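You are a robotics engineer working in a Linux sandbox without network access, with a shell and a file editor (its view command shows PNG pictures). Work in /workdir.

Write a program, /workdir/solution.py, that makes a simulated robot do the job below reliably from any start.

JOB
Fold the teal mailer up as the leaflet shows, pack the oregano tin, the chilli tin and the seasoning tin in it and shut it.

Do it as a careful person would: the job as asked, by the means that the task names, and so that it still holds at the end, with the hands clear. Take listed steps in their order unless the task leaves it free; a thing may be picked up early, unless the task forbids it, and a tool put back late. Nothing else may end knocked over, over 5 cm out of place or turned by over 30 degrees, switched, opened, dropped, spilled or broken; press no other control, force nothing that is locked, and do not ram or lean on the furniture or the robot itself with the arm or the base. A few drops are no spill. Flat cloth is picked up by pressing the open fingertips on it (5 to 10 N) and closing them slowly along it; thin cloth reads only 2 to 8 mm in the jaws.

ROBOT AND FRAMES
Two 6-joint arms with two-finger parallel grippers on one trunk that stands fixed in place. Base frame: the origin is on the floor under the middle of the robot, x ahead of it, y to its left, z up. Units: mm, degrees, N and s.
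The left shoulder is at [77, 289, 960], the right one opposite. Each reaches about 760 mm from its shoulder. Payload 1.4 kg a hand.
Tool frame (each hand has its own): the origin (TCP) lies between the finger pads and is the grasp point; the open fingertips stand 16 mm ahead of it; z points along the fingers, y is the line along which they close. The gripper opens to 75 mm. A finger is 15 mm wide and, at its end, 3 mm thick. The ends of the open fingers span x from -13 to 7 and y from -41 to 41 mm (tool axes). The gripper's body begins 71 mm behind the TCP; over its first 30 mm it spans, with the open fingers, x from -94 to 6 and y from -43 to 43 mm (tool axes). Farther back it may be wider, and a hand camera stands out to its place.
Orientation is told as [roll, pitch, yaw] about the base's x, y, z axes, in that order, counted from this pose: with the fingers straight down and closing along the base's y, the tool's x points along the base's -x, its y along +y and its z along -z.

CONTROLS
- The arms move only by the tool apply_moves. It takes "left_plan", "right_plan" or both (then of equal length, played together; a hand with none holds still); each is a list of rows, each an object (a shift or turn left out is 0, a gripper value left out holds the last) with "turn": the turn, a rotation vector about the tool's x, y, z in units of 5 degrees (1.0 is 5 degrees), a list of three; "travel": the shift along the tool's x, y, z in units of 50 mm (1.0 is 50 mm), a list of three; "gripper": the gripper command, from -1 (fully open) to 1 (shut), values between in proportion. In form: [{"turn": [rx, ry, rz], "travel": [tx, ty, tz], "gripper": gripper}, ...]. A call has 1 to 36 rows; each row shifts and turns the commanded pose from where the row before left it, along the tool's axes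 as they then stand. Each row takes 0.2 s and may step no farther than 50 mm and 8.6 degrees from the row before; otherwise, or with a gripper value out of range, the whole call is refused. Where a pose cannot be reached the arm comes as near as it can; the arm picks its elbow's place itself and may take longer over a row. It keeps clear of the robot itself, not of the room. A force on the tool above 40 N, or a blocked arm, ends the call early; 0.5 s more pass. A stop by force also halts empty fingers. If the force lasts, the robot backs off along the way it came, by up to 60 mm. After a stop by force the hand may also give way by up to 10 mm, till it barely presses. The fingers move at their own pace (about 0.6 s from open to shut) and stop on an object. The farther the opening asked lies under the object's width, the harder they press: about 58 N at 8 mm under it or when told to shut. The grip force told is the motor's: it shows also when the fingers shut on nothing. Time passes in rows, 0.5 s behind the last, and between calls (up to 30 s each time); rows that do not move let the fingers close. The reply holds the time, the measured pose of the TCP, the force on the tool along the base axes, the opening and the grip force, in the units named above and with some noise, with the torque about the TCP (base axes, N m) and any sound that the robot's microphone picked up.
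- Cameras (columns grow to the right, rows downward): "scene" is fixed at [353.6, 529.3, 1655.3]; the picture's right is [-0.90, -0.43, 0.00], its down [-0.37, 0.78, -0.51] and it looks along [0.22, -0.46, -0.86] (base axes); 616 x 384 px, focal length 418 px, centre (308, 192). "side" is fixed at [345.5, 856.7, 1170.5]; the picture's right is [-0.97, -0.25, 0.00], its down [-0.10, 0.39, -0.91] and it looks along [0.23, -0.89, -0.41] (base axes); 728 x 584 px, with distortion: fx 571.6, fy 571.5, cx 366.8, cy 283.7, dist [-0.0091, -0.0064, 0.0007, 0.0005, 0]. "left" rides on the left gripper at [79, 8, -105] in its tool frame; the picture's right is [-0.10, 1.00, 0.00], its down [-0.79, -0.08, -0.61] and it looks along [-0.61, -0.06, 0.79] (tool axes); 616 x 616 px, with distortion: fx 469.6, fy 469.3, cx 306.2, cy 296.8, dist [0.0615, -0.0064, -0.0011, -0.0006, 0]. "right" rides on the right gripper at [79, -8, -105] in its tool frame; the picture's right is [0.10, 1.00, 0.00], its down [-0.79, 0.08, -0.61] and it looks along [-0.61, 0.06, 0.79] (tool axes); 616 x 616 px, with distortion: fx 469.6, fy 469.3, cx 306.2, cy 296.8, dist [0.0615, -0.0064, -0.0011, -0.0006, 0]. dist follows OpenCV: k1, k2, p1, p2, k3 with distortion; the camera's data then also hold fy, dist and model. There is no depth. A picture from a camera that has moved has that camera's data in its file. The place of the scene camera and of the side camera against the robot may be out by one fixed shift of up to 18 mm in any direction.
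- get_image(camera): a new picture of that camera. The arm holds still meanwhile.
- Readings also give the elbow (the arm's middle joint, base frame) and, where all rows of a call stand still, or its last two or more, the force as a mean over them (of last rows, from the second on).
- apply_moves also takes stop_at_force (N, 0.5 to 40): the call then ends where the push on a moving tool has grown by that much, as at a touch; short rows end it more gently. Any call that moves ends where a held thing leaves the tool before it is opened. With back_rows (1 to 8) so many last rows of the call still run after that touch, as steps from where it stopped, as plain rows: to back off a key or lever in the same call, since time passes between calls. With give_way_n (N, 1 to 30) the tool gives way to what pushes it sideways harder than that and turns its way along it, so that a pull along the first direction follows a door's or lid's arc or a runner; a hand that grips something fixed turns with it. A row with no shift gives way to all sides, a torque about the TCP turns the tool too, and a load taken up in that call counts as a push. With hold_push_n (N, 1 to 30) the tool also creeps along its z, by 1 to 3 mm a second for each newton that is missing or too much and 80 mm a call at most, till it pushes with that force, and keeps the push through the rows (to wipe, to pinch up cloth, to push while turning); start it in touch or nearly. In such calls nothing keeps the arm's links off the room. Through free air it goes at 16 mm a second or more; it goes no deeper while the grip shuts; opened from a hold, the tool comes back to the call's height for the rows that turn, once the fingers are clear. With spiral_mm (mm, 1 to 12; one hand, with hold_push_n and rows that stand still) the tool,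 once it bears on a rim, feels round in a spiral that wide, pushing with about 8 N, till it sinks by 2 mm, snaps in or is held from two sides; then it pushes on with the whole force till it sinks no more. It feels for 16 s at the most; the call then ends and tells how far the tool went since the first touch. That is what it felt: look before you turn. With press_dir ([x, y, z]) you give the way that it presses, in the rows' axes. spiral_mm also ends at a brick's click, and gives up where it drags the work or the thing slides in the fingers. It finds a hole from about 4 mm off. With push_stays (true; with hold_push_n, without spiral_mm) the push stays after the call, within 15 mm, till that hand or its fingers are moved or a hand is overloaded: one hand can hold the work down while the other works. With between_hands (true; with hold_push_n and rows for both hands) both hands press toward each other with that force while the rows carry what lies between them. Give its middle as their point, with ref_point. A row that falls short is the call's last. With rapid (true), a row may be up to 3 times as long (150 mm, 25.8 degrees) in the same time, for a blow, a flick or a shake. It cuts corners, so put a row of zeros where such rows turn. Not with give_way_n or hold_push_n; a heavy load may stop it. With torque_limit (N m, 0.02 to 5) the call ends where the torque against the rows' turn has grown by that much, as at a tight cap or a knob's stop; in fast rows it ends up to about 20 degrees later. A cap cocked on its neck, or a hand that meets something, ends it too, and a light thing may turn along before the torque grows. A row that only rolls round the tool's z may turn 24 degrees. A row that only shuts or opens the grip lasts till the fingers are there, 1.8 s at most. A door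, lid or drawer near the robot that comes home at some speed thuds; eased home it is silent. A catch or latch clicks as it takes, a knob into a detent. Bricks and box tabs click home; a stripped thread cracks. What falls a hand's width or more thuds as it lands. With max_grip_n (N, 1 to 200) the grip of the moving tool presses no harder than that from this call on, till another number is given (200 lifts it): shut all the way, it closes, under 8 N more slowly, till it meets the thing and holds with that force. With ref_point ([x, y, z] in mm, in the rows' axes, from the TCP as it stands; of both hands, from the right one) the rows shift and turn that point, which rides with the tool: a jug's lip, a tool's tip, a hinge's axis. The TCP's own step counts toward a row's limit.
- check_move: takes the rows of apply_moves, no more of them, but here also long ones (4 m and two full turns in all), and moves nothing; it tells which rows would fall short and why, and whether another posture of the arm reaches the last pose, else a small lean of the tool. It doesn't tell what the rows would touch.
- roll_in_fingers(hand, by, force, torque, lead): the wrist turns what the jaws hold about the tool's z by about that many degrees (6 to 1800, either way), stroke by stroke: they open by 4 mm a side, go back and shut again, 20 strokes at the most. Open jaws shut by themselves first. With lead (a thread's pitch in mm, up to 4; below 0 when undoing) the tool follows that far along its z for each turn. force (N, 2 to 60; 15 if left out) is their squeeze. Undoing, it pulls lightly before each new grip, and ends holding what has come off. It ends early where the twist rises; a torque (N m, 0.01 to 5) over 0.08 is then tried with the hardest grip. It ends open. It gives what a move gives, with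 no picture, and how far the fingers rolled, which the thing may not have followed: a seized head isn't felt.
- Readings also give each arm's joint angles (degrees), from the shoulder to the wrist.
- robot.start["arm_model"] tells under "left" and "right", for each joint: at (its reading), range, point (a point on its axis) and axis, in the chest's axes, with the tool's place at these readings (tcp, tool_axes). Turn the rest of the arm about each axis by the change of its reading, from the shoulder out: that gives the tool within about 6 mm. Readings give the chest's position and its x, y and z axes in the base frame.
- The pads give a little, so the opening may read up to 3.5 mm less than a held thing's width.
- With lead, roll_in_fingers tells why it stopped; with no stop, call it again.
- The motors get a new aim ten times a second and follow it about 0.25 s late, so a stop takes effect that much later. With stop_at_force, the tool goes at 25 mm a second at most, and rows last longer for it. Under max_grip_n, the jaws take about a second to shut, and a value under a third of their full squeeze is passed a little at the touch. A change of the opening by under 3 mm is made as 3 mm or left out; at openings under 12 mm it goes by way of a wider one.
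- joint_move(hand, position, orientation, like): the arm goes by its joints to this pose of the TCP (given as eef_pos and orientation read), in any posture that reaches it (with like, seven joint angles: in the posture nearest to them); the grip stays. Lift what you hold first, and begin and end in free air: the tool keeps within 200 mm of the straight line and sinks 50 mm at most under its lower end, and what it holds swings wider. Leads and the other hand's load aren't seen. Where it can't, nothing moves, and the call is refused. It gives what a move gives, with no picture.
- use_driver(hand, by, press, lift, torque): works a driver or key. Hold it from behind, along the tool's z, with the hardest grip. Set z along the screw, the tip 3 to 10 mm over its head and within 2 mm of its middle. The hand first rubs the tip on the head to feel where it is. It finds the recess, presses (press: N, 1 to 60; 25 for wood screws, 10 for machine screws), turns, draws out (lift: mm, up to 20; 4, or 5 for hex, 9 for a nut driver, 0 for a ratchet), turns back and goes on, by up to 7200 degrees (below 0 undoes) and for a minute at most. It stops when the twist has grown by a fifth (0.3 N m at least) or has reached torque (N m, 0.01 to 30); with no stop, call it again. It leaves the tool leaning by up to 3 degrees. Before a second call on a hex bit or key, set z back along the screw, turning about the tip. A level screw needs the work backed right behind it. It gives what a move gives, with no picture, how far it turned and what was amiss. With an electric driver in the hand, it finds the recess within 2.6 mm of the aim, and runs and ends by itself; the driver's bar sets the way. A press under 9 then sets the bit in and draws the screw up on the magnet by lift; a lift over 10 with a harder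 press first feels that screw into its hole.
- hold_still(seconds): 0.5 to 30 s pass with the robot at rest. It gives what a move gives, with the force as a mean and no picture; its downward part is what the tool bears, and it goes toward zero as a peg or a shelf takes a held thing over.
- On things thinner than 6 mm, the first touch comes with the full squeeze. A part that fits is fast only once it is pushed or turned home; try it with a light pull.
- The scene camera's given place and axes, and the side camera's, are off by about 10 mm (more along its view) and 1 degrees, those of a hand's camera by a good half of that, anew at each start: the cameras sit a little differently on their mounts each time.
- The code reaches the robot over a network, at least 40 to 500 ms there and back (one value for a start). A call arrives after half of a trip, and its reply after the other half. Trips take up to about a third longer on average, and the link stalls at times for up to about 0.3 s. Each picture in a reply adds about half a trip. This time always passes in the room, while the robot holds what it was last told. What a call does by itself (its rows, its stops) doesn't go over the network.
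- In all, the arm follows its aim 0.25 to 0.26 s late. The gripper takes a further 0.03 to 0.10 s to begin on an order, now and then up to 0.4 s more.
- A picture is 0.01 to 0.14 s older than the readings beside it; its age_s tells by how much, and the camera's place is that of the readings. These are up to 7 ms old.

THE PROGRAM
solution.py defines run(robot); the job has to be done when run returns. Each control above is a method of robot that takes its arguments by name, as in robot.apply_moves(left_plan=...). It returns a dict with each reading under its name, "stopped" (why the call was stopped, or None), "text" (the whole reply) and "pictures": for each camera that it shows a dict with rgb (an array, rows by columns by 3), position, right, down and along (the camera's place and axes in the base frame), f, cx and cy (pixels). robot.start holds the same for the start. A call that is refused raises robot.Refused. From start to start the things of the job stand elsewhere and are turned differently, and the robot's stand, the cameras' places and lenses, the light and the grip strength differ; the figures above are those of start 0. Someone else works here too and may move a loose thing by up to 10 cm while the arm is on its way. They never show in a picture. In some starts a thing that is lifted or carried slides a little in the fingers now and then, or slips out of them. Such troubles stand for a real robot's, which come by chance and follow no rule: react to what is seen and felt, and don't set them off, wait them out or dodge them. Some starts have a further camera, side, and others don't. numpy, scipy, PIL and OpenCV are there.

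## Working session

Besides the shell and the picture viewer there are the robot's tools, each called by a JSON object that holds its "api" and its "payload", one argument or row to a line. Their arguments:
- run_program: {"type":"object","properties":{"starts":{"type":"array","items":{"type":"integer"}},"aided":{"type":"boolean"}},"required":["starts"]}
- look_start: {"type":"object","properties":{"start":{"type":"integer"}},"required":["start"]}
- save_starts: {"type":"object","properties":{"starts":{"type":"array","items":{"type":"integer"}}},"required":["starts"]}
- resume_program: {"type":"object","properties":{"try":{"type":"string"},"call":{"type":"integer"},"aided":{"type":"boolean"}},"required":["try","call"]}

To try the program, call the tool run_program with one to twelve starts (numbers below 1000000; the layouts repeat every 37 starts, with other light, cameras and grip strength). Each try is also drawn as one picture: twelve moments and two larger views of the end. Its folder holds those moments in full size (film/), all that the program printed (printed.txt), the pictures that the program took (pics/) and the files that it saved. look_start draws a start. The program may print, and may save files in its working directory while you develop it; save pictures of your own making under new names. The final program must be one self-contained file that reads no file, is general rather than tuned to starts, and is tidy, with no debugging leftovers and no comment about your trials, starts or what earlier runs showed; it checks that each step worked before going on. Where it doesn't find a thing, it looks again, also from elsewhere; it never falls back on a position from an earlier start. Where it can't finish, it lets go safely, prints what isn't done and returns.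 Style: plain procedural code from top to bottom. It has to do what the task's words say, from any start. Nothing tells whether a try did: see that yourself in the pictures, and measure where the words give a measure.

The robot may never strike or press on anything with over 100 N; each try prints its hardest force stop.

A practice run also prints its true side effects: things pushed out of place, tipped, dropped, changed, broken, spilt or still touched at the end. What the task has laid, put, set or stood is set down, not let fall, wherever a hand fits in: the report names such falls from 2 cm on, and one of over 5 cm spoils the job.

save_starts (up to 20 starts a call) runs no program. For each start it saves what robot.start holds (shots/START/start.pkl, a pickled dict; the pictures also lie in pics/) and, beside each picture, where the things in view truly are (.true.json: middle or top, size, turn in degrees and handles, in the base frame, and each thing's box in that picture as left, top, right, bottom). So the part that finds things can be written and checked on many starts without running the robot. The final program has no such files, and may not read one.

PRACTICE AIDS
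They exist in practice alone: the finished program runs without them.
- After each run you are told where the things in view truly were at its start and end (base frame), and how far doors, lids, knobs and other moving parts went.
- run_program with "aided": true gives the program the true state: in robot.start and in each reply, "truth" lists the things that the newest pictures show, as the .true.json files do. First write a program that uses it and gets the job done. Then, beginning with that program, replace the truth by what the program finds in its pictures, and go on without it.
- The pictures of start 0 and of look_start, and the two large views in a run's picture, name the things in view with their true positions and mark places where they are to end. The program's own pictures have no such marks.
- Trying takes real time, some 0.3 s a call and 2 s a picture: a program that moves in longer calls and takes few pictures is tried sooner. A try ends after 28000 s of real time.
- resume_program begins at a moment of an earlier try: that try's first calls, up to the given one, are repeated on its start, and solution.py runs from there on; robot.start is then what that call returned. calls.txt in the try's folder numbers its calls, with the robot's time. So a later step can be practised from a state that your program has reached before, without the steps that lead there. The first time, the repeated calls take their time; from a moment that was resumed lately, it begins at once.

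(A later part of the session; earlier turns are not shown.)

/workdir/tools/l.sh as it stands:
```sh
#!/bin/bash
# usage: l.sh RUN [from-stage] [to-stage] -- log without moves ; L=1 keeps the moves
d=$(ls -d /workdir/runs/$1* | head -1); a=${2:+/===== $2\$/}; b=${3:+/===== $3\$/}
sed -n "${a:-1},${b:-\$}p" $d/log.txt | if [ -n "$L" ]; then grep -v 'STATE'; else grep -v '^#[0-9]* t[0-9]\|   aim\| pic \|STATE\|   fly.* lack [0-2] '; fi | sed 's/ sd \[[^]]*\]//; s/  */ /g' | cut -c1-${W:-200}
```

```bash
cd /workdir; W=220 tools/l.sh 066_start33 back | cut -c1-220 | head -120
```

```text
===== back
#95 look 98/110 m153 [-3.1 1.5 -0.4] back=0(0.6) lid=0(1.0) tuck=0(1.6) | M[414 135 741] y-3 t0 
prise 0 gap 1.0 M[414 135 741] y-3 t0 
#99 look 106/118 m182 [ 1.1 0. -0.2] back=1(0.7) lid=5(1.0) tuck=4(1.0) | M[414 135 741] y-3 t0 lid=7
prise 1 gap 22.8 M[414 135 741] y-3 t0 lid=7
#103 look 67/102 m175 [ 1.9 -0.6 -0.1] back=10(6.0) lid=12(6.0) tuck=-4(4.0) | M[414 136 741] y-3 t0 back=10 lid=8
prise 2 gap 71.8 M[414 136 741] y-3 t0 back=10 lid=8
#110 look 360/422 m374 [0.9 0.5 0.5] back=38(0.5) lid=8(0.7) tuck=0(0.7) | M[414 136 741] y-3 t0 back=37 lid~9
#133 look 331/360 m239 [1.1 0.5 0.3] back=82(0.5) lid=-14(0.7) tuck=-2(0.6) back ear L=-35(5.0) back ear R=-35(5.0) | M[414 136 741] y-3 t0 back=82 beL=-10 beR~-23 lid=-15
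OK back #134 140s wait 284 cpu 25
===== front
#139 look 61/91 m119 [-2.8 1. 0.2] floor=9(0.4) back=71(1.9) lid=-13(2.3) | M[414 137 751] y-3 t9 back=71 beL=-10 beR~-23 lid=-15
#167 look 311/398 m477 [1.9 0.4 0.1] front=88(0.3) back=69(0.7) lid=-13(1.1) front ear L=-9(5.0) front ear R=-14(0.7) | M[414 138 741] y-3 t0 back=71 beL=-10 beR=-10 feL=-14 feR=-14 front=88 lid=-15
OK front #167 74s wait 354 cpu 29
===== sideR
#169 look 94/123 m221 [ 0.8 -0.5 0. ] | M[414 138 741] y-3 t0 back=71 beL=-10 beR~-10 feL=-14 feR=-14 front=88 lid=-15
make_way right 1 [410. 135. -67.] 14.0 way 14.0 [30. 60.] fold_ear
#178 look 235/308 m277 [-1.3 1.2 0.2] back=69(0.5) lid=-13(1.2) | M[414 135 741] y-67 t0 back=71 beL=-10 beR~-10 feL=-14 feR=-14 front=89 lid=-15
#197 look 244/322 m405 [-1.3 -0.8 -0.1] back=69(0.7) lid=-12(1.4) front ear R=82(0.8) back ear R=-32(6.0) | M[414 135 742] y-67 t0 back=71 beL=-10 beR~-10 feL=-14 feR=83 front=90 lid=-15
make_way right 1 [414. 138.7 -66.5] 10.5 way 14.0 [0. 0.] fold_ear
#212 look 249/320 m423 [-0.6 -0.8 -0.1] back=69(0.7) lid=-12(1.5) front ear R=85(0.8) back ear R=-32(6.0) | M[414 135 742] y-67 t0 back=71 beL=-10 beR~-10 feL=-14 feR=86 front=90 lid=-15
make_way right 1 [410. 135. -95.] 14.0 way 14.0 [0. 0.] fold_ear
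#220 look 294/366 m270 [ 1.8 -1.1 0.1] back=69(0.6) lid=-12(1.0) | M[410 128 742] y-96 t0 back=71 beL=-10 beR~-10 feL=-14 feR=86 front=89 lid=-15
#239 look 280/334 m371 [ 0. -0.5 -0.1] back=66(0.6) lid=-13(1.2) front ear R=85(1.0) back ear R=85(0.6) | M[410 128 742] y-96 t0 back=68 beL=-10 beR=85 feL=-14 feR=86 front=89 lid~-15
make_way right 0 [410.8 132.6 -95.1] 14.0 way 14.0 [0. 0.] lift_side
#253 look 279/347 m281 [0.6 0.7 0.1] back=66(0.7) lid=-11(1.2) outer R=31(1.0) top R=4(4.1) inner R=4(4.2) front ear R=86(1.0) | M[409 131 742] y-95 t0 back=68 beL=-7 beR=85 feL=-14 feR=86 front=90 lid~-15 outR~33
make_way right 0 [410. 134.7 -94.9] 9.2 way 14.0 [0. 0.] right_back_wall
#260 look 252/313 m296 [ 1. 1. -0.2] back=68(0.8) lid=-14(1.3) | M[409 131 742] y-95 t0 back=68 beL=-7 beR=85 feL=-14 feR=86 front=90 lid~-15 outR~33
make_way right 0 [410.9 134.2 -95. ] 9.2 way 14.0 [0. 0.] right_back_wall
#267 look 250/314 m303 [-0.1 0.7 -0.1] back=68(0.8) lid=-15(1.3) | M[409 131 742] y-95 t0 back=68 beL=-7 beR=85 feL=-14 feR=86 front=90 lid~-15 outR~33
make_way right 0 [411.6 134.4 -95. ] 14.0 way 14.0 [0. 0.] roll_side
#290 look 206/271 m233 [ 1. -0.2 -0. ] back=68(0.7) lid=-14(1.6) outer R=49(0.7) top R=42(4.1) inner R=47(3.7) | M[409 130 742] y-95 t0 back=69 beL=-7 beR~85 feL=-14 feR=86 front=89 inR=61 lid~-15 outR~67 topR=27
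make_way right 0 [411.5 133.8 -95. ] 9.1 way 14.0 [0. 0.] right_back_wall
#297 look 229/313 m233 [-0.3 0.2 -0. ] back=68(0.6) lid=-14(1.2) | M[409 130 742] y-96 t0 back=69 beL=-7 beR~85 feL=-14 feR=86 front=89 inR=61 lid~-15 outR~67 topR=27
make_way right 0 [411.5 132.9 -95.2] 9.9 way 14.0 [0. 0.] right_back_wall
#304 look 184/254 m244 [-1.1 -1. 0.2] back=83(0.6) lid=-9(1.1) | M[409 130 742] y-96 t0 back=83 beL=-7 beR~85 feL=-14 feR~86 front=89 inR=61 lid~-15 outR~67 topR~27
make_way right 0 [410.1 132.5 -95. ] 14.0 way 14.0 [0. 0.] roll_side
#343 look 180/260 m233 [0.4 1.3 0.3] back=81(0.6) lid=-9(1.2) outer R=51(0.8) top R=49(4.1) inner R=55(3.7) | M[410 130 742] y-95 t0 back=82 beL=-7 beR~85 feL=-14 feR~87 front=89 inR=72 lid~-15 outR~57 topR~34
make_way right 0 [411.3 131.7 -94.7] 14.0 way 14.0 [0. 0.] right_back_wall
#350 look 183/254 m245 [ 0.4 -0.9 -0. ] back=82(0.6) lid=-8(1.0) | M[410 130 742] y-95 t0 back=83 beL=-7 beR~85 feL=-14 feR~87 front=89 inR=72 lid~-15 outR~57 topR~34
make_way right 0 [411.1 130.9 -94.6] 14.0 way 14.0 [0. 0.] right_back_wall
#357 look 185/272 m238 [-1.5 -0.3 -0.2] back=84(0.6) lid=-3(0.8) | M[409 129 742] y-96 t0 back=85 beL=-7 beR~85 feL=-14 feR~86 front=89 inR=72 lid~-4 outR~57 topR~34
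make_way right 0 [410.7 132.2 -94.9] 14.0 way 14.0 [0. 0.] roll_side
#396 look 173/260 m228 [-0.4 2. 0.5] back=83(0.7) lid=-3(1.1) outer R=51(0.8) top R=49(4.1) inner R=55(3.8) | M[411 130 742] y-95 t0 back=83 beL=-7 beR~85 feL=-14 feR~87 front=90 inR=73 lid~-4 outR~54 topR~34
make_way right 0 [412.4 132.2 -94.5] 14.0 way 14.0 [0. 0.] right_back_wall
#403 look 189/266 m229 [-0. -2.3 -0.5] back=84(0.5) lid=-2(0.8) | M[410 130 742] y-95 t0 back=85 beL=-7 beR~85 feL=-14 feR~86 front=89 inR=73 lid~-4 outR~54 topR~34
make_way right 0 [411.4 133.2 -94.5] 14.0 way 14.0 [0. 0.] right_back_wall
#410 look 203/272 m251 [-0.1 -0.1 -0.2] back=85(0.6) lid=3(0.8) | M[410 129 742] y-95 t0 back=86 beL=-8 beR~85 feL=-14 feR~86 front=89 inR=73 lid~2 outR~54 topR~34
FAILED sideR GiveUp('the right side wall does not lock') | M[410 129 742] y-95 t0 back=86 beL=-8 beR~85 feL=-14 feR~86 front=89 inR=73 lid~2 outR~54 topR~34
===== sideR
#419 look 325/385 m263 [-1. 1.3 0.1] front=89(0.4) back=84(0.6) lid=3(0.8) tuck=-2(0.8) front ear R=86(6.0) back ear R=84(5.5) outer R=47(1.0) top R=52(4.1) inner R=58(3.8) wing R=2(0.8) front ear L=-14(0.8) back ear L=-
#421 look 59/74 m73 [ 0. 0.3 -0.1] | M[410 129 741] y-95 t0 back=85 beL=-8 beR~85 feL=-14 feR=86 front=88 inR~73 lid=2 outR~51 topR~34
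make_way right 0 [409.5 133.1 -94.9] 14.0 way 14.0 [0. 0.] roll_side
#461 look 177/267 m252 [-0.7 1. 0.1] back=81(0.6) lid=3(0.9) outer R=50(0.8) top R=50(4.1) inner R=55(3.7) | M[410 132 742] y-95 t0 back=82 beL=-8 beR~85 feL=-13 feR~86 front=89 inR=73 lid~2 outR~53 topR~34
make_way right 0 [411.5 135. -94.9] 14.0 way 14.0 [0. 0.] right_back_wall
#468 look 201/281 m237 [ 0.7 -0.9 -0.4] back=85(0.5) lid=3(0.7) | M[409 132 742] y-96 t0 back=86 beL=-8 beR~85 feL=-13 feR~86 front=89 inR=73 lid~2 outR~53 topR~34
make_way right 0 [411.1 135.3 -95.3] 14.0 way 14.0 [0. 0.] roll_side
#507 look 176/267 m253 [-0.8 1.3 0.5] back=81(0.6) lid=3(0.9) outer R=50(0.8) top R=49(4.0) inner R=56(3.7) | M[410 134 742] y-95 t0 back=82 beL=-8 beR~85 feL=-13 feR~87 front=90 inR=73 lid~2 outR~54 topR~34
make_way right 0 [412.2 136.4 -94.9] 14.0 way 14.0 [0. 0.] right_back_wall
#514 look 201/286 m239 [ 0.2 -1.4 -0.4] back=85(0.5) lid=3(0.8) | M[409 133 742] y-96 t0 back=86 beL=-8 beR~85 feL=-13 feR~87 front=89 inR=73 lid~2 outR~54 topR~34
make_way right 0 [411.3 137.3 -95.1] 14.0 way 14.0 [0. 0.] roll_side
#535 look 184/271 m251 [-2.4 2.1 1.6] back=80(0.7) lid=2(1.1) outer R=50(0.7) top R=49(4.0) inner R=56(3.7) | M[411 137 742] y-94 t0 back=80 beL=-8 beR~85 feL=-13 feR~86 front=90 inR=73 lid~2 outR~52 topR~34
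make_way right 0 [413.4 139.5 -93.7] 14.0 way 14.0 [0. 0.] right_back_wall
#542 look 199/288 m248 [ 2.5 -1.9 -1.4] back=86(0.6) lid=2(0.8) | M[410 136 742] y-95 t0 back=86 beL=-8 beR~85 feL=-13 feR~86 front=90 inR=73 lid~2 outR~52 topR~34
make_way right 0 [412.1 140.1 -94.3] 14.0 way 14.0 [0. 0.] roll_side
#563 look 190/273 m223 [-1.6 1.4 1.2] back=79(0.8) lid=2(1.2) outer R=50(0.7) top R=51(4.0) inner R=55(3.7) | M[411 140 742] y-94 t0 back=80 beL=-8 beR~85 feL=-13 feR~86 front=90 inR=73 lid~2 outR~52 topR~34
make_way right 0 [413.5 142.7 -93.2] 14.0 way 14.0 [0. 0.] right_back_wall
#570 look 192/282 m254 [ 1.5 -2.2 -1.2] back=86(0.6) lid=3(0.9) | M[410 139 742] y-94 t0 back=86 beL=-8 beR~85 feL=-13 feR~86 front=90 inR=73 lid~2 outR~52 topR~34
make_way right 0 [411.6 143.2 -93.6] 14.0 way 14.0 [0. 0.] roll_side
#609 look 182/257 m249 [-2.4 2.6 0.7] back=81(0.6) lid=3(0.9) outer R=50(0.7) top R=48(4.3) inner R=57(3.8) | M[411 143 742] y-93 t0 back=82 beL=-8 beR~85 feL=-13 feR~86 front=89 inR=73 lid~2 outR~52 topR~34
make_way right 0 [413.8 145.2 -93. ] 14.0 way 14.0 [0. 0.] right_back_wall
#616 look 196/269 m225 [ 1.7 -2. -0.9] back=85(0.5) lid=3(0.7) | M[411 142 742] y-94 t0 back=86 beL=-8 beR~85 feL=-13 feR~86 front=89 inR=73 lid~2 outR~52 topR~34
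make_way right 0 [413. 146.4 -93.3] 14.0 way 14.0 [0. 0.] roll_side
#655 look 190/263 m235 [-0.2 1.8 0.4] back=80(0.6) lid=4(0.9) outer R=50(0.7) top R=48(4.3) inner R=59(3.9) | M[412 144 742] y-93 t0 back=82 beL=-8 beR~85 feL=-13 feR~86 front=89 inR=73 lid~2 outR~54 topR~34
make_way right 0 [414.3 146.8 -93.1] 14.0 way 14.0 [0. 0.] right_back_wall
#662 look 202/279 m213 [ 1.1 -2.4 -0.7] back=85(0.5) lid=4(0.8) | M[411 143 742] y-94 t0 back=86 beL=-8 beR~85 feL=-13 feR~86 front=89 inR=73 lid~2 outR~54 topR~34
FAILED sideR GiveUp('the right side wall does not lock') | M[411 143 742] y-94 t0 back=86 beL=-8 beR~85 feL=-13 feR~86 front=89 inR=73 lid~2 outR~54 topR~34
===== sideR
#671 look 308/364 m247 [1. 0.5 0.2] front=88(0.4) back=84(0.6) lid=3(0.8) tuck=-2(0.8) front ear R=86(5.9) back ear R=84(5.4) outer R=48(1.0) top R=50(4.2) inner R=60(3.8) wing R=2(0.7) front ear L=-14(6.0) back ear L=-3
#673 look 56/71 m81 [ 0.1 0.6 -0. ] | M[411 144 741] y-94 t0 back=85 beL=-8 beR~85 feL=-13 feR=86 front=88 inR~73 lid=2 outR~51 topR~34
make_way right 0 [410. 146.8 -93.7] 14.0 way 14.0 [0. 0.] roll_side
#713 look 186/266 m253 [-0.1 2.1 0.1] back=81(0.6) lid=3(0.9) outer R=50(0.7) top R=51(3.9) inner R=56(3.7) | M[410 145 742] y-94 t0 back=82 beL=-8 beR~85 feL=-13 feR~86 front=89 inR=73 lid~2 outR~52 topR~34
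make_way right 0 [412.1 147.5 -93.8] 14.0 way 14.0 [0. 0.] right_back_wall
#720 look 215/284 m257 [-0.3 -2.7 -0.4] back=85(0.5) lid=4(0.7) | M[409 144 742] y-95 t0 back=86 beL=-8 beR~85 feL=-13 feR~86 front=89 inR=73 lid~2 outR~52 topR~34
make_way right 0 [411. 148. -94.] 14.0 way 14.0 [0. 0.] roll_side
#741 look 183/252 m252 [-4. 3. 1.8] back=81(0.6) lid=4(0.9) outer R=50(0.7) top R=48(4.3) inner R=57(3.8) | M[412 149 742] y-93 t0 back=82 beL=-8 beR~85 feL=-13 feR~86 front=89 inR=73 lid~2 outR~52 topR~34
make_way right 0 [413.8 152.2 -92.3] 14.0 way 14.0 [0. 0.] right_back_wall
#748 look 188/275 m239 [ 2.7 -2.3 -1.4] back=85(0.5) lid=4(0.7) | M[411 149 742] y-93 t0 back=86 beL=-8 beR~85 feL=-13 feR~86 front=89 inR=73 lid~2 outR~52 topR~34
make_way right 0 [412.7 152.8 -92.7] 14.0 way 14.0 [0. 0.] roll_side
#769 look 191/259 m250 [-2. 1.9 1.5] back=80(0.6) lid=3(1.0) outer R=50(0.7) top R=49(4.1) inner R=56(3.7) | M[414 153 742] y-91 t0 back=81 beL=-8 beR~85 feL=-13 feR~86 front=89 inR=73 lid~2 outR~52 topR~34
make_way right 0 [415.4 156.6 -90.8] 8.5 way 14.0 [0. 0.] right_back_wall
#776 look 183/249 m252 [ 1.4 -2.6 -0.9] back=80(0.6) lid=3(0.9) | M[414 153 742] y-91 t0 back=81 beL=-8 beR~85 feL=-13 feR~86 front=89 inR=73 lid~2 outR~52 topR~34
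make_way right 0 [414.1 157.1 -90.8] 9.3 way 14.0 [0. 0.] right_back_wall
#783 look 166/245 m288 [ 2.3 -2.2 -1.7] back=85(0.5) lid=4(0.8) | M[411 151 742] y-93 t0 back=86 beL=-8 beR~85 feL=-13 feR~86 front=90 inR=73 lid~2 outR~52 topR~34
make_way right 0 [412.1 155.1 -92.4] 14.0 way 14.0 [0. 0.] roll_side
#822 look 185/259 m253 [-2.9 4.6 1. ] back=81(0.6) lid=4(1.0) outer R=50(0.7) top R=50(4.0) inner R=56(3.7) | M[413 155 742] y-92 t0 back=83 beL=-8 beR~85 feL=-13 feR~86 front=89 inR=74 lid~2 outR~53 topR~34
make_way right 0 [415.2 157.5 -92. ] 12.3 way 14.0 [0. 0.] right_back_wall
#829 look 178/255 m249 [ 0.8 -2.6 -0.3] back=84(0.5) lid=4(0.7) | M[413 154 742] y-93 t0 back=86 beL=-8 beR~85 feL=-13 feR~86 front=89 inR=73 lid~2 outR~53 topR~34
make_way right 0 [414.3 158.7 -92. ] 13.7 way 14.0 [0. 0.] roll_side
#868 look 191/256 m250 [-0.8 2.2 0.6] back=81(0.6) lid=3(0.9) outer R=50(0.7) top R=50(4.0) inner R=57(3.7) | M[415 157 742] y-92 t0 back=82 beL=-8 beR~85 feL=-13 feR~87 front=90 inR=74 lid~2 outR~53 topR~34
make_way right 0 [416.4 159.8 -91.4] 9.3 way 14.0 [0. 0.] right_back_wall
#875 look 181/248 m264 [ 1.5 -2.2 -0.4] back=81(0.6) lid=4(0.8) | M[415 157 742] y-92 t0 back=82 beL=-8 beR~85 feL=-13 feR~87 front=89 inR=74 lid~2 outR~53 topR~34
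make_way right 0 [416.2 160.2 -91.3] 9.4 way 14.0 [0. 0.] right_back_wall
#882 look 194/269 m217 [ 1.2 -1.8 -1.5] back=84(0.5) lid=4(0.7) | M[413 155 742] y-93 t0 back=86 beL=-8 beR~85 feL=-13 feR~87 front=89 inR=74 lid~2 outR~53 topR~34
FAILED sideR GiveUp('the right side wall does not lock') | M[413 155 742] y-93 t0 back=86 beL=-8 beR~85 feL=-13 feR~87 front=89 inR=74 lid~2 outR~53 topR~34
===== sideR
#891 look 248/286 m219 [0.2 1.8 0.8] front=90(5.9) back=84(0.8) lid=3(1.0) tuck=-2(0.8) front ear R=86(5.9) back ear R=84(5.9) outer R=48(1.3) top R=52(4.3) inner R=59(3.7) wing R=2(0.8) front ear L=-14(6.0) back ear L=-
#893 look 54/72 m59 [-0.3 -0.1 0.2] | M[414 156 741] y-92 t0 back=85 beL=-8 beR~85 feL=-13 feR=86 front=88 inR~74 lid=2 outR~51 topR~34
make_way right 0 [415.4 159.4 -92.1] 12.4 way 14.0 [0. 0.] right_back_wall
#901 look 207/264 m240 [ 2.9 -2.4 -1.4] back=84(0.5) lid=4(0.7) | M[412 155 742] y-94 t0 back=86 beL=-8 beR~85 feL=-13 feR~86 front=89 inR=74 lid~2 outR~51 topR~34
make_way right 0 [413.7 158.4 -93.8] 14.0 way 14.0 [0. 0.] roll_side
#922 look 195/276 m254 [-3. 4.3 2. ] back=81(0.6) lid=3(0.9) outer R=49(0.7) top R=51(4.0) inner R=56(3.7) | M[414 157 742] y-93 t0 back=82 beL=-8 beR~85 feL=-13 feR~86 front=89 inR=74 lid~2 outR~53 topR~34
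make_way right 0 [416.4 159.8 -92.6] 13.2 way 14.0 [0. 0.] right_back_wall
#929 look 184/264 m238 [ 0.2 -3.3 -1.1] back=84(0.5) lid=4(0.7) | M[413 156 742] y-93 t0 back=86 beL=-8 beR~85 feL=-13 feR~86 front=90 inR=74 lid~2 outR~53 topR~34
make_way right 0 [414.4 161.2 -92.9] 12.9 way 14.0 [0. 0.] roll_side
#968 look 157/261 m254 [-1.1 3.6 0.9] back=81(0.9) lid=3(1.3) outer R=51(0.8) top R=49(4.2) inner R=57(3.8) | M[415 160 742] y-92 t0 back=82 beL=-8 beR~85 feL=-13 feR~87 front=90 inR=74 lid~2 outR~52 topR~34 wR=6
make_way right 0 [417.7 162.1 -92.2] 10.9 way 14.0 [0. 0.] right_back_wall
#975 look 148/255 m261 [ 0.4 -2.6 -0.4] back=88(0.7) lid=-1(1.0) | M[415 160 742] y-92 t0 back=86 beL=-8 beR~85 feL=-13 feR~87 front=90 inR=74 lid~2 outR~52 topR~34 wR=9
make_way right 0 [416.6 163.1 -92. ] 11.4 way 14.0 [0. 0.] roll_side
#996 look 164/256 m258 [-3.6 2.8 1.7] back=81(1.4) lid=-7(2.3) outer R=49(0.7) top R=50(4.0) inner R=57(3.7) | M[418 163 742] y-90 t0 back=75 beL=-8 beR~85 feL=-13 feR~86 front=89 inR=74 lid~2 outR~52 topR~34 wR=8
```

```bash
cd /workdir; cat tools/l.sh; awk '/^#253 /,/^#344 /' runs/066_start33/log.txt | cut -c1-260 | head -150
```

```text
#!/bin/bash
# usage: l.sh RUN [from-stage] [to-stage] -- log without moves ; L=1 keeps the moves
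d=$(ls -d /workdir/runs/$1* | head -1); a=${2:+/===== $2\$/}; b=${3:+/===== $3\$/}
sed -n "${a:-1},${b:-\$}p" $d/log.txt | if [ -n "$L" ]; then grep -v 'STATE'; else grep -v '^#[0-9]* t[0-9]\|   aim\| pic \|STATE\|   fly.* lack [0-2] '; fi | sed 's/ sd \[[^]]*\]//; s/  */ /g' | cut -c1-${W:-200}
#253 look 279/347 m281 [0.6 0.7 0.1] sd [1.1 0.9 0.2] back=66(0.7) lid=-11(1.2) outer R=31(1.0) top R=4(4.1) inner R=4(4.2) front ear R=86(1.0) | M[409 131 742] y-95 t0 back=68 beL=-7 beR=85 feL=-14 feR=86 front=90 lid~-15 outR~33
make_way right 0 [410.  134.7 -94.9] 9.2 way 14.0 [0. 0.] right_back_wall
#254 t574 L[-61.8 -58.8  37.1] F[-1. -0. 14.] w2.7 g53 | M[409 131 742] y-95 t0 back=68 beL=-7 beR=85 feL=-14 feR=86 front=90 lid~-15 outR~33 
#255 t577 R[174.1 152.6  98.1] F[  2. -12.   0.] w0.0 g41 | M[409 131 742] y-95 t0 back=68 beL=-7 beR=85 feL=-14 feR=86 front=90 lid~-15 outR~33 
#256 t579 L[-61.5 -58.7  37.1] F[ 3.  0. 11.] w2.7 g53 R[129.6 157.5  98.7] F[ 1. -4.  0.] w0.0 g41 | M[409 131 742] y-95 t0 back=68 beL=-7 beR=85 feL=-14 feR~86 front=90 lid=-15 outR~33 right hand out of reach, approached as far as the arm can: row 3 (row 3: 
   fly right size 45 lack 0 ends [16.  37.1] ['survey', 'inspect', 'look_side']
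#257 t583 R[132.2  -0.8 193.4] F[-2.  3. -0.] w0.0 g40 | M[409 131 742] y-95 t0 back=68 beL=-7 beR~85 feL=-14 feR=86 front=90 lid~-15 outR~33 
#259 t587 R[118.1  17.9 201. ] F[ 1. -3. -2.] w0.0 g41 | M[409 131 742] y-95 t0 back=68 beL=-7 beR=85 feL=-14 feR=86 front=90 lid~-15 outR~33 
#260 look 252/313 m296 [ 1.   1.  -0.2] sd [1.1 0.9 0.2] back=68(0.8) lid=-14(1.3) | M[409 131 742] y-95 t0 back=68 beL=-7 beR=85 feL=-14 feR=86 front=90 lid~-15 outR~33
make_way right 0 [410.9 134.2 -95. ] 9.2 way 14.0 [0. 0.] right_back_wall
#261 t590 L[-62.3 -59.9  37.1] F[ 0.  0. 12.] w2.7 g53 | M[409 131 742] y-95 t0 back=68 beL=-7 beR=85 feL=-14 feR=86 front=90 lid~-15 outR~33 
#262 t594 R[175.  154.1  95.3] F[-2. 10.  0.] w0.0 g41 | M[409 131 742] y-95 t0 back=68 beL=-7 beR=85 feL=-14 feR=86 front=90 lid~-15 outR~33 
#263 t595 L[-62.4 -59.8  37.1] F[ 1.  0. 12.] w2.7 g53 R[133.4 157.1  96.5] F[ 0. -1. -1.] w0.0 g40 | M[409 131 742] y-95 t0 back=68 beL=-7 beR=85 feL=-14 feR=86 front=90 lid=-15 outR~33 right hand out of reach, approached as far as the arm can: row 3 (row 3: 
   fly right size 45 lack 0 ends [15.7 37. ] ['survey', 'inspect', 'look_side']
#264 t600 R[132.3  -1.3 192.5] F[ 2. -6. -1.] w0.0 g41 | M[409 131 742] y-95 t0 back=68 beL=-7 beR~85 feL=-14 feR=86 front=90 lid~-15 outR~33 
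#266 t603 R[117.3  16.8 198.3] F[-1.  2. -1.] w0.0 g41 | M[409 131 742] y-95 t0 back=68 beL=-7 beR=85 feL=-14 feR=86 front=90 lid~-15 outR~33 
#267 look 250/314 m303 [-0.1  0.7 -0.1] sd [1.1 0.9 0.2] back=68(0.8) lid=-15(1.3) | M[409 131 742] y-95 t0 back=68 beL=-7 beR=85 feL=-14 feR=86 front=90 lid~-15 outR~33
make_way right 0 [411.6 134.4 -95. ] 14.0 way 14.0 [0. 0.] roll_side
#268 t607 L[-62.2 -60.5  37.1] F[ 1.  0. 12.] w2.7 g53 | M[409 131 742] y-95 t0 back=68 beL=-7 beR=85 feL=-14 feR=86 front=90 lid~-15 outR~33 
#269 t610 R[253.  -23.6  72.2] F[ 1.  5. -1.] w0.0 g41 | M[409 131 742] y-95 t0 back=68 beL=-7 beR~85 feL=-14 feR=86 front=90 lid~-15 outR=33 
#270 t612 L[-61.9 -60.7  37.1] F[ 0.  0. 12.] w2.7 g52 R[199.4 -23.6  40.7] F[-0. -5.  2.] w0.0 g40 | M[409 131 742] y-95 t0 back=68 beL=-7 beR=85 feL=-14 feR=86 front=90 lid~-15 outR=33 
#271 t613 L[-61.1 -61.3  37.3] F[-1.  0. 13.] w2.7 g52 R[194.6 -21.1  56.2] F[-0. -1. -2.] w0.0 g41 | M[409 131 742] y-95 t0 back=68 beL=-7 beR=85 feL=-14 feR=86 front=90 lid~-15 outR=33 
   aim [197.  -22.   55.4] f 1.5 lag -3.2 [ 4.2 -3.  -0.9]
#272 t614 L[-60.8 -61.2  37. ] F[-0. -1. 13.] w2.7 g53 R[176.8 -24.2  80.2] F[ 1. -1. -3.] w0.0 g41 | M[409 131 742] y-95 t0 back=68 beL=-7 beR=85 feL=-14 feR=86 front=90 lid~-15 outR=46 topR=2 
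   aim [177.3 -22.   80.4] f 1.1 lag -2.5 [ 2.8  0.3 -0.3]
#273 t615 L[-61.2 -61.2  37.2] F[ 1.  0. 11.] w2.7 g53 R[163.4 -25.4  84.1] F[ 0. -3. -1.] w30.0 g0 | M[409 131 742] y-95 t0 back=68 beL=-7 beR=85 feL=-14 feR=87 front=90 inR=2 lid~-15 outR=59 topR=3 
   aim [152.2 -22.   98. ] f 0.8 lag -0.2 [0.7 1.6 2.2]
#274 t616 L[-61.2 -61.2  37.1] F[ 0.  1. 12.] w2.7 g52 R[145.6 -24.3  88.8] F[ 2. -3.  1.] w60.0 g0 | M[409 131 742] y-95 t0 back~68 beL=-7 beR=85 feL=-14 feR=88 front=90 inR=4 lid~-15 outR=74 topR=5 
   aim [123.4 -22.  107.6] f 0.9 lag -0.1 [ 0.6  0.9 -3.5]
#275 t617 L[-61.2 -61.2  37.1] F[ 2.  1. 12.] w2.7 g53 R[117.3 -24.2  87. ] F[ 2. -1.  1.] w60.0 g0 | M[409 131 742] y-95 t0 back~68 beL=-7 beR=89 feL=-14 feR=90 front=90 inR=4 lid~-15 outR=89 topR=5 
   aim [ 92.9 -22.  108.3] f 1.0 lag 0.8 [-0.8  0.8 -0.2]
#276 t618 L[-61.2 -61.2  37.1] F[-0.  0. 11.] w2.7 g52 R[ 92.8 -23.4  79.9] F[ 7. -6.  2.] w47.9 g0 | M[409 131 741] y-95 t0 back~68 beL=-7 beR=93 feL=-14 feR=90 front=90 inR=14 lid~-15 outR=90 topR=26 
   aim [ 66.5 -22.  100.1] f 1.4 lag 0.3 [-5.6 -0.2  4.3]
#277 t619 L[-61.9 -60.7  37.1] F[ 0. -0. 12.] w2.7 g53 R[ 84.9 -22.8  71.6] F[ 9. -8.  1.] w56.6 g0 | M[409 131 742] y-95 t0 back=68 beL~-7 beR=97 feL=-14 feR=90 front=90 inR=14 lid~-15 outR=90 topR=47 
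   aim [ 54.9 -22.   87. ] f 1.9 lag 1.4 [-4.4  0.7  0.1]
#278 t620 L[-61.4 -60.6  37.3] F[ 2.  0. 13.] w2.7 g53 R[ 82.2 -22.1  64.6] F[ 8. -4.  4.] w56.6 g0 | M[409 131 742] y-95 t0 back=69 beL~-7 beR=100 feL=-14 feR=90 front=90 inR=21 lid~-15 outR=90 topR=57 
   aim [ 50.8 -22.   73.2] f 2.7 lag 2.5 [-3.6  0.7 -1.3]
#279 t621 L[-61.7 -60.7  37.2] F[ 2. -0. 11.] w2.7 g53 R[ 77.1 -21.7  58.4] F[ 6. -4.  3.] w53.6 g0 | M[409 131 741] y-95 t0 back=69 beL~-7 beR=99 feL=-14 feR=90 front=90 inR=44 lid~-15 outR=90 topR=50 
   aim [ 50.9 -22.   59.8] f 3.4 lag 4.5 [ 1.4  0.1 -5.1]
#280 t622 L[-61.3 -60.8  37.2] F[ 1. -1. 12.] w2.7 g53 R[ 75.4 -21.7  49.7] F[ 2. -2.  4.] w48.6 g0 | M[409 131 742] y-95 t0 back=68 beL=-7 beR=95 feL=-14 feR=90 front=90 inR=72 lid~-15 outR=90 topR=38 
   aim [ 54.8 -22.   47. ] f 4.0 lag 4.9 [ 5.8 -0.6 -6.5]
#281 t623 L[-61.4 -60.8  37.2] F[-1.  1. 14.] w2.7 g53 R[ 78.4 -21.7  47. ] F[ 9. -6.  6.] w41.8 g1 | M[409 131 741] y-95 t0 back=68 beL=-7 beR=93 feL=-14 feR=90 front=90 inR=88 lid~-15 outR=90 topR=32 
   aim [ 61.5 -22.   36.6] f 4.4 lag 10.3 [  6.   -0.8 -12.1]
#282 t624 L[-61.4 -60.9  37.2] F[ 1.  1. 11.] w2.7 g53 R[ 81.  -21.1  46.8] F[-3.  5. 10.] w35.3 g17 | M[409 131 741] y-95 t0 back=68 beL=-7 beR=92 feL=-14 feR=90 front=89 inR=102 lid~-15 outR=90 topR=23 
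   aim [ 70.2 -22.   28.9] f 4.6 lag 16.0 [  7.7  -1.8 -18.7]
#283 t625 L[-60.6 -60.7  37.1] F[-0. -0. 13.] w2.7 g52 R[ 83.2 -21.1  45.9] F[ 1.  2. 12.] w32.7 g46 | M[409 131 741] y-95 t0 back=69 beL=-7 beR=89 feL=-14 feR=90 front=89 inR=109 lid~-15 outR=90 topR=19 
   aim [ 79.7 -22.   24. ] f 4.5 lag 15.9 [ 11.3  -1.9 -21.8]
#284 t627 L[-61.  -60.8  36.9] F[-0. -1. 11.] w2.7 g53 R[ 81.3 -20.3  43.7] F[ 5. -2. 16.] w35.7 g39 | M[409 131 741] y-95 t0 back=69 beL=-7 beR=90 feL=-14 feR=90 front=89 inR=110 lid~-15 outR=90 topR=18 
#285 t628 L[-60.9 -60.8  36.9] F[-1. -0. 16.] w2.7 g53 R[ 83.9 -17.8  45.5] F[ 4. -4.  1.] w36.5 g15 | M[409 131 742] y-95 t0 back=69 beL=-7 beR=89 feL=-14 feR=90 front=90 inR=108 lid~-15 outR=89 topR=20 
#286 t630 L[-58.5 -60.   39.8] F[ 0.  0. -0.] w2.7 g53 R[ 96.8 -24.1  79.9] F[ 0. -0. -0.] w34.2 g0 | M[409 130 742] y-96 t0 back~69 beL=-7 beR=85 feL=-14 feR=88 front=89 inR=70 lid~-15 outR=67 topR=29 stopped in row 2 (right hand): the held thing left the too
#287 t633 R[125.9 -19.5 192.1] F[-4.  6. -0.] w0.0 g38 | M[409 130 742] y-96 t0 back=69 beL=-7 beR~85 feL=-14 feR=86 front=89 inR=61 lid~-15 outR~67 topR=27 
#289 t636 R[119.9  18.9 204.7] F[  4. -10.  -2.] w0.0 g38 | M[409 130 742] y-95 t0 back=69 beL=-7 beR~85 feL=-14 feR=86 front=89 inR=61 lid~-15 outR~67 topR=27 
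#290 look 206/271 m233 [ 1.  -0.2 -0. ] sd [1.1 1.  0.2] back=68(0.7) lid=-14(1.6) outer R=49(0.7) top R=42(4.1) inner R=47(3.7) | M[409 130 742] y-95 t0 back=69 beL=-7 beR~85 feL=-14 feR=86 front=89 inR=61 lid~-15 outR~67 topR=27
make_way right 0 [411.5 133.8 -95. ] 9.1 way 14.0 [0. 0.] right_back_wall
#291 t640 L[-61.8 -60.4  36.9] F[ 0. -1. 13.] w2.7 g53 | M[409 130 742] y-96 t0 back=69 beL=-7 beR~85 feL=-14 feR=86 front=89 inR=61 lid~-15 outR~67 topR=27 
#292 t643 R[174.9 154.6  98.3] F[ 2. -7.  1.] w0.0 g38 | M[409 130 742] y-96 t0 back=69 beL=-7 beR=85 feL=-14 feR=86 front=89 inR~61 lid~-15 outR~67 topR~27 
#293 t644 L[-61.4 -60.7  36.9] F[ 0. -2. 12.] w2.7 g53 R[133.7 160.6  98.2] F[ 2. -1.  1.] w0.0 g38 | M[409 130 742] y-96 t0 back=69 beL=-7 beR=85 feL=-14 feR=86 front=89 inR~61 lid=-15 outR~67 topR~27 right hand out of reach, approached as far as the arm can:
   fly right size 45 lack 0 ends [15. 37.] ['survey', 'inspect', 'look_side']
#294 t648 R[131.4  -4.  191.8] F[-1.  3.  0.] w0.0 g38 | M[409 130 742] y-96 t0 back=69 beL=-7 beR~85 feL=-14 feR=86 front=89 inR=61 lid~-15 outR~67 topR=27 
#296 t652 R[118.   14.9 198.3] F[-6. 11.  0.] w0.0 g38 | M[409 130 742] y-96 t0 back=69 beL=-7 beR~85 feL=-14 feR=86 front=89 inR=61 lid~-15 outR~67 topR=27 
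#297 look 229/313 m233 [-0.3  0.2 -0. ] sd [1.1 0.8 0.2] back=68(0.6) lid=-14(1.2) | M[409 130 742] y-96 t0 back=69 beL=-7 beR~85 feL=-14 feR=86 front=89 inR=61 lid~-15 outR~67 topR=27
make_way right 0 [411.5 132.9 -95.2] 9.9 way 14.0 [0. 0.] right_back_wall
#298 t655 L[-61.1 -60.9  36.9] F[-1. -1. 13.] w2.7 g53 | M[409 130 742] y-96 t0 back=69 beL=-7 beR~85 feL=-14 feR=86 front=89 inR=61 lid~-15 outR~67 topR=27 
#299 t658 R[172.8 150.   98.1] F[ 1. -9.  1.] w0.0 g37 | M[409 130 742] y-96 t0 back=69 beL=-7 beR=85 feL=-14 feR=86 front=89 inR~61 lid~-15 outR~67 topR~27 
#300 t664 L[-62.2 -60.8  36.9] F[-2. -1. 15.] w2.7 g53 R[179.1 125.6 112.8] F[-2. 14. -1.] w0.0 g38 | M[409 130 742] y-96 t0 back=83 beL=-7 beR=85 feL=-14 feR~86 front=89 inR=61 lid~-15 outR~67 topR=27 
#301 t667 R[123.5 -21.9 193.9] F[-4.  9.  1.] w0.0 g38 | M[409 130 742] y-96 t0 back=83 beL=-7 beR~85 feL=-14 feR~86 front=89 inR=61 lid~-15 outR~67 topR=27 
#303 t670 R[117.9  15.7 202.1] F[ 3. -7. -2.] w0.0 g38 | M[409 130 742] y-96 t0 back=83 beL=-7 beR~85 feL=-14 feR~86 front=89 inR=61 lid~-15 outR~67 topR~27 
#304 look 184/254 m244 [-1.1 -1.   0.2] sd [1.1 0.9 0.2] back=83(0.6) lid=-9(1.1) | M[409 130 742] y-96 t0 back=83 beL=-7 beR~85 feL=-14 feR~86 front=89 inR=61 lid~-15 outR~67 topR~27
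make_way right 0 [410.1 132.5 -95. ] 14.0 way 14.0 [0. 0.] roll_side
#305 t674 L[-61.3 -59.5  36.9] F[-1. -0. 13.] w2.7 g53 | M[409 130 742] y-96 t0 back=83 beL=-7 beR~85 feL=-14 feR~86 front=89 inR=61 lid~-15 outR~67 topR~27 
#306 t677 R[163.  -25.3  93.1] F[-2.  5. -0.] w69.9 g0 | M[409 130 742] y-96 t0 back~83 beL=-7 beR=85 feL=-14 feR=86 front=89 inR=61 lid~-15 outR=49 topR=27 
#307 t678 L[-61.7 -59.4  36.9] F[-1. -1. 12.] w2.7 g53 R[163.2 -23.9  58.9] F[-0.  0.  2.] w69.9 g0 | M[409 130 742] y-96 t0 back~83 beL=-7 beR=85 feL=-14 feR=86 front=90 inR=61 lid~-15 outR=49 topR=27 
#308 t679 L[-61.1 -59.6  37. ] F[-3. -0. 11.] w2.7 g54 R[ 95.8 -22.   68. ] F[ 3. -4.  1.] w69.9 g0 | M[409 130 742] y-96 t0 back~83 beL=-7 beR=85 feL=-14 feR=87 front=90 inR=64 lid~-15 outR=62 topR=28 
   aim [131.5 -22.   35.8] f 2.2 lag -13.0 [10.2 -1.6 -8. ]
#309 t680 L[-61.3 -59.6  37. ] F[-3.  0. 14.] w2.7 g53 R[ 93.1 -22.9  68.2] F[ 1. -0. -0.] w69.9 g0 | M[409 130 742] y-96 t0 back~83 beL=-7 beR=85 feL=-14 feR=88 front=90 inR=64 lid~-15 outR=64 topR=28 
   aim [124.8 -22.   41.2] f 1.8 lag -6.7 [ 5.9 -0.5 -3.2]
#310 t681 L[-61.4 -59.5  36.9] F[-2. -0. 13.] w2.7 g53 R[ 88.  -23.1  69.9] F[ 2. -2. -1.] w69.9 g0 | M[409 130 742] y-96 t0 back~83 beL=-7 beR=86 feL=-14 feR=88 front=90 inR=61 lid~-15 outR=69 topR=27 
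   aim [117.3 -22.   45.3] f 1.4 lag -3.4 [ 3.1 -0.1 -1.5]
#311 t682 L[-61.5 -59.5  36.9] F[-3. -1. 13.] w2.7 g53 R[ 81.  -23.4  71.8] F[ 1. -0.  1.] w69.9 g1 | M[409 130 742] y-96 t0 back=83 beL~-7 beR=87 feL=-14 feR=89 front=90 inR=61 lid~-15 outR=78 topR=27 
   aim [109.2 -22.   47.9] f 1.2 lag -1.8 [ 1.7  0.4 -0.9]
#312 t683 L[-61.3 -59.5  36.9] F[-2. -0. 13.] w2.7 g53 R[ 73.5 -23.   72.9] F[ 4. -2.  1.] w69.9 g1 | M[409 130 742] y-96 t0 back=83 beL~-7 beR=89 feL=-14 feR=89 front=90 inR=61 lid~-15 outR=86 topR=27 
   aim [100.8 -22.   49.2] f 1.3 lag -1.0 [ 1.   0.1 -0.9]
#313 t684 L[-61.7 -59.2  36.8] F[-1. -1. 13.] w2.7 g53 R[ 78.1 -24.2  59.9] F[ 3. -3.  1.] w57.0 g0 | M[409 130 742] y-96 t0 back=83 beL~-7 beR=88 feL=-14 feR=89 front=90 inR=68 lid~-15 outR=82 topR=30 
   aim [ 50.8 -22.   73.2] f 0.4 lag -1.6 [-0.3  3.4  1.8]
#314 t686 L[-61.6 -59.3  36.8] F[-1. -1. 13.] w2.7 g53 R[ 78.  -22.8  51.8] F[-0.  1.  0.] w54.0 g0 | M[409 130 742] y-96 t0 back=83 beL~-7 beR=88 feL=-14 feR=89 front=90 inR=77 lid~-15 outR=82 topR=34 
   aim [ 50.9 -22.   59.8] f 0.3 lag -0.8 [0.1 2.2 0.8]
#315 t686 L[-61.6 -59.4  36.8] F[-1. -3. 13.] w2.7 g53 R[ 78.9 -21.8  45.3] F[ 5. -3. -0.] w49.0 g1 | M[409 130 742] y-96 t0 back=83 beL~-7 beR=88 feL=-14 feR=89 front=90 inR=84 lid~-15 outR=83 topR=38 
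   aim [ 54.8 -22.   47. ] f 0.1 lag 2.2 [ 1.1  0.7 -2.5]
#316 t688 L[-61.6 -59.3  36.8] F[-0. -2. 13.] w2.7 g54 R[ 80.8 -20.9  39.3] F[-3.  3.  1.] w41.0 g0 | M[409 130 742] y-96 t0 back=83 beL~-7 beR=89 feL=-14 feR=89 front=90 inR=92 lid~-15 outR=86 topR=42 
   aim [ 61.5 -22.   36.6] f 0.0 lag 3.8 [ 2.6 -0.5 -4.5]
#317 t688 L[-61.6 -59.3  36.8] F[-0. -2. 13.] w2.7 g53 R[ 83.8 -20.3  34.6] F[-5.  4.  1.] w31.2 g0 | M[409 130 742] y-96 t0 back=83 beL~-7 beR=89 feL=-14 feR=89 front=90 inR=101 lid~-15 outR=88 topR=46 
   aim [ 70.2 -22.   28.9] f 0.0 lag 5.2 [ 3.9 -1.5 -6.5]
#318 t690 L[-61.6 -59.3  36.8] F[ 0. -1. 14.] w2.7 g52 R[ 89.3 -19.1  26.4] F[-2.  1.  2.] w24.3 g0 | M[409 130 742] y-96 t0 back=83 beL~-7 beR=89 feL=-14 feR=90 front=90 inR=112 lid~-15 outR=89 topR=48 
   aim [ 79.7 -22.   24. ] f 0.0 lag 1.5 [ 3.2 -2.8 -2.9]
#319 t692 L[-61.6 -59.4  36.8] F[-0. -1. 14.] w2.7 g53 R[ 84.1 -24.6   2.3] F[-0.  1.  3.] w38.4 g1 | M[409 130 741] y-96 t0 back=83 beL=-7 beR=89 feL=-14 feR=90 front=90 inR=110 lid~-15 outR=89 topR=45 
#320 t694 L[-61.7 -59.3  36.8] F[ 0. -2. 14.] w2.7 g53 R[ 88.  -24.2   3.1] F[ 4. -4.  1.] w21.7 g2 | M[409 130 742] y-95 t0 back=83 beL=-7 beR=90 feL=-14 feR=90 front=90 inR=120 lid~-15 outR=90 topR=48 
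#321 t695 L[-61.7 -59.3  36.8] F[-2. -2. 16.] w2.7 g53 R[ 92.8 -23.1   3.3] F[-5.  4.  1.] w12.2 g3 | M[409 130 742] y-95 t0 back=83 beL=-7 beR=90 feL=-14 feR=90 front=90 inR=121 lid~-15 outR=90 topR=55 
#322 t697 L[-61.7 -59.3  36.8] F[-1. -2. 16.] w2.7 g53 R[ 94.1 -23.4   2.9] F[ 1.  1. -0.] w8.4 g52 | M[409 130 742] y-95 t0 back=83 beL=-7 beR=90 feL=-14 feR=90 front=90 inR=122 lid~-15 outR=90 topR=58 
#323 t699 L[-61.6 -59.2  36.8] F[ 0. -1. 15.] w2.7 g53 R[ 89.6 -23.7  17.7] F[-5.  3. -4.] w18.6 g0 | M[409 130 742] y-95 t0 back=83 beL=-7 beR=90 feL=-14 feR=90 front=90 inR=119 lid~-15 outR=90 topR=50 
#324 t700 L[-61.7 -59.3  36.8] F[-2. -2. 15.] w2.7 g54 R[ 93.  -23.1  17.7] F[-0.  1. -1.] w9.9 g5 | M[409 130 742] y-95 t0 back=83 beL=-7 beR=90 feL=-14 feR=90 front=90 inR=121 lid~-15 outR=90 topR=57 
#325 t702 L[-60.3 -58.   39.1] F[-1.  1.  0.] w2.7 g53 R[ 93.8 -22.5  14.4] F[ 0.  1. -1.] w9.5 g3 | M[410 130 742] y-95 t0 back=83 beL=-7 beR=90 feL=-14 feR=90 front=90 inR=120 lid~-15 outR=90 topR=60 stopped in row 7 (right hand): the held thing left the too
#326 t704 L[-61.3 -59.2  37. ] F[-0.  2. 13.] w2.7 g53 R[ 90.9 -19.8  20. ] F[-2.  1. -1.] w17.9 g0 | M[410 130 742] y-95 t0 back=83 beL=-7 beR=90 feL=-14 feR=90 front=89 inR=118 lid~-15 outR=90 topR=51 
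#327 t706 L[-61.3 -59.2  37. ] F[-1.  1. 13.] w2.7 g53 R[ 94.4 -20.4  20.5] F[ 0.  0. -0.] w9.1 g7 | M[409 130 742] y-95 t0 back=83 beL~-7 beR=90 feL=-14 feR=90 front=90 inR=121 lid~-15 outR=90 topR=58 
#328 t708 L[-61.3 -59.1  37. ] F[-1.  2. 11.] w2.7 g53 R[ 94.4 -20.8  17.4] F[-2.  1.  9.] w9.1 g6 | M[409 130 741] y-95 t0 back=83 beL=-7 beR=90 feL=-14 feR=90 front=90 inR=119 lid~-15 outR=90 topR=60 
#329 t710 L[-61.3 -59.2  37. ] F[-1.  1. 12.] w2.7 g53 R[ 90.3 -20.6  19. ] F[-4.  3. -1.] w18.2 g0 | M[409 130 742] y-95 t0 back=83 beL=-7 beR=90 feL=-14 feR=90 front=89 inR=117 lid~-15 outR=90 topR=52 
#330 t711 L[-61.3 -59.2  37. ] F[-2.  1. 13.] w2.7 g53 R[ 94.1 -20.9  18.3] F[-1.  1. -2.] w9.5 g6 | M[409 130 742] y-95 t0 back=83 beL=-7 beR=90 feL=-14 feR=90 front=90 inR=121 lid~-15 outR=90 topR=58 
#331 t713 L[-61.3 -59.1  37. ] F[-0.  1. 14.] w2.7 g53 R[ 94.7 -21.4  13.5] F[ 3. -5.  4.] w9.1 g3 | M[409 130 741] y-95 t0 back=83 beL=-7 beR=90 feL=-14 feR=90 front=90 inR=119 lid~-15 outR=90 topR=60 
#332 t715 L[-61.3 -59.2  37. ] F[-1.  1. 14.] w2.7 g53 R[ 90.7 -20.7  20.5] F[ 4. -3.  0.] w18.2 g1 | M[409 130 742] y-95 t0 back=83 beL=-7 beR=90 feL=-14 feR=90 front=89 inR=116 lid~-15 outR=90 topR=52 
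#333 t717 L[-61.3 -59.2  37. ] F[-1.  2. 13.] w2.7 g52 R[ 94.  -21.   20.7] F[ 3. -1. -2.] w9.5 g5 | M[409 130 742] y-95 t0 back=83 beL~-7 beR=90 feL=-14 feR=90 front=89 inR=121 lid~-15 outR=90 topR=58 
#334 t719 L[-61.3 -59.2  37. ] F[-1.  1. 13.] w2.7 g53 R[ 94.5 -21.   16.3] F[-1. -1.  4.] w9.1 g4 | M[409 130 741] y-95 t0 back=83 beL=-7 beR=90 feL=-14 feR=90 front=89 inR=119 lid~-15 outR=90 topR=60 
#335 t721 L[-61.3 -59.2  37. ] F[-0.  1. 14.] w2.7 g53 R[ 91.  -20.1  20.4] F[-1.  0.  0.] w18.2 g0 | M[409 130 742] y-95 t0 back=83 beL=-7 beR=90 feL=-14 feR=90 front=89 inR=117 lid~-15 outR=90 topR=52 
#336 t722 L[-61.2 -59.1  37. ] F[-1.  1. 12.] w2.7 g53 R[ 94.4 -20.7  20.9] F[1. 1. 0.] w9.5 g5 | M[409 130 742] y-95 t0 back=83 beL~-7 beR=90 feL=-14 feR=90 front=90 inR=121 lid~-15 outR=90 topR=58 
#337 t724 L[-60.3 -58.   39.2] F[-0.  0.  1.] w2.7 g53 R[ 94.  -20.8  20.8] F[ 0.  1. -1.] w8.4 g45 | M[410 130 742] y-95 t0 back=83 beL~-7 beR=90 feL=-14 feR=90 front=89 inR=121 lid~-15 outR=90 topR=59 stopped in row 3 (right hand): the held thing left the to
#338 t725 L[-61.3 -58.8  36.7] F[-2. -0. 15.] w2.7 g53 R[ 90.1 -19.7  22.3] F[1. 1. 0.] w33.8 g1 | M[410 130 742] y-95 t0 back=83 beL~-7 beR=89 feL=-14 feR=90 front=89 inR=109 lid~-15 outR=89 topR=49 
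#339 t726 L[-61.1 -58.8  36.8] F[-1. -0. 13.] w2.7 g53 R[ 95.3 -23.8  78. ] F[ 1. -1. -2.] w33.8 g0 | M[410 130 742] y-95 t0 back~83 beL=-7 beR=85 feL=-14 feR=87 front=89 inR=74 lid~-15 outR=57 topR=34 
#340 t729 R[124.5 -17.4 194.4] F[-3.  5.  1.] w0.0 g41 | M[410 130 742] y-95 t0 back=82 beL=-7 beR~85 feL=-14 feR~87 front=89 inR=72 lid~-15 outR~57 topR=34 
#342 t732 R[117.9  18.4 205.9] F[-1.  0.  2.] w0.0 g41 | M[410 130 742] y-95 t0 back=82 beL=-7 beR~85 feL=-14 feR~87 front=89 inR=72 lid~-15 outR~57 topR~34 
#343 look 180/260 m233 [0.4 1.3 0.3] sd [1.1 1.1 0.2] back=81(0.6) lid=-9(1.2) outer R=51(0.8) top R=49(4.1) inner R=55(3.7) | M[410 130 742] y-95 t0 back=82 beL=-7 beR~85 feL=-14 feR~87 front=89 inR=72 lid~-15 outR~57 topR~34
make_way right 0 [411.3 131.7 -94.7] 14.0 way 14.0 [0. 0.] right_back_wall
#344 t736 L[-61.7 -59.8  36.8] F[-2. -0. 13.] w2.7 g53 | M[410 130 742] y-95 t0 back=82 beL=-7 beR~85 feL=-14 feR~87 front=89 inR=72 lid~-15 outR~57 topR~34 
```

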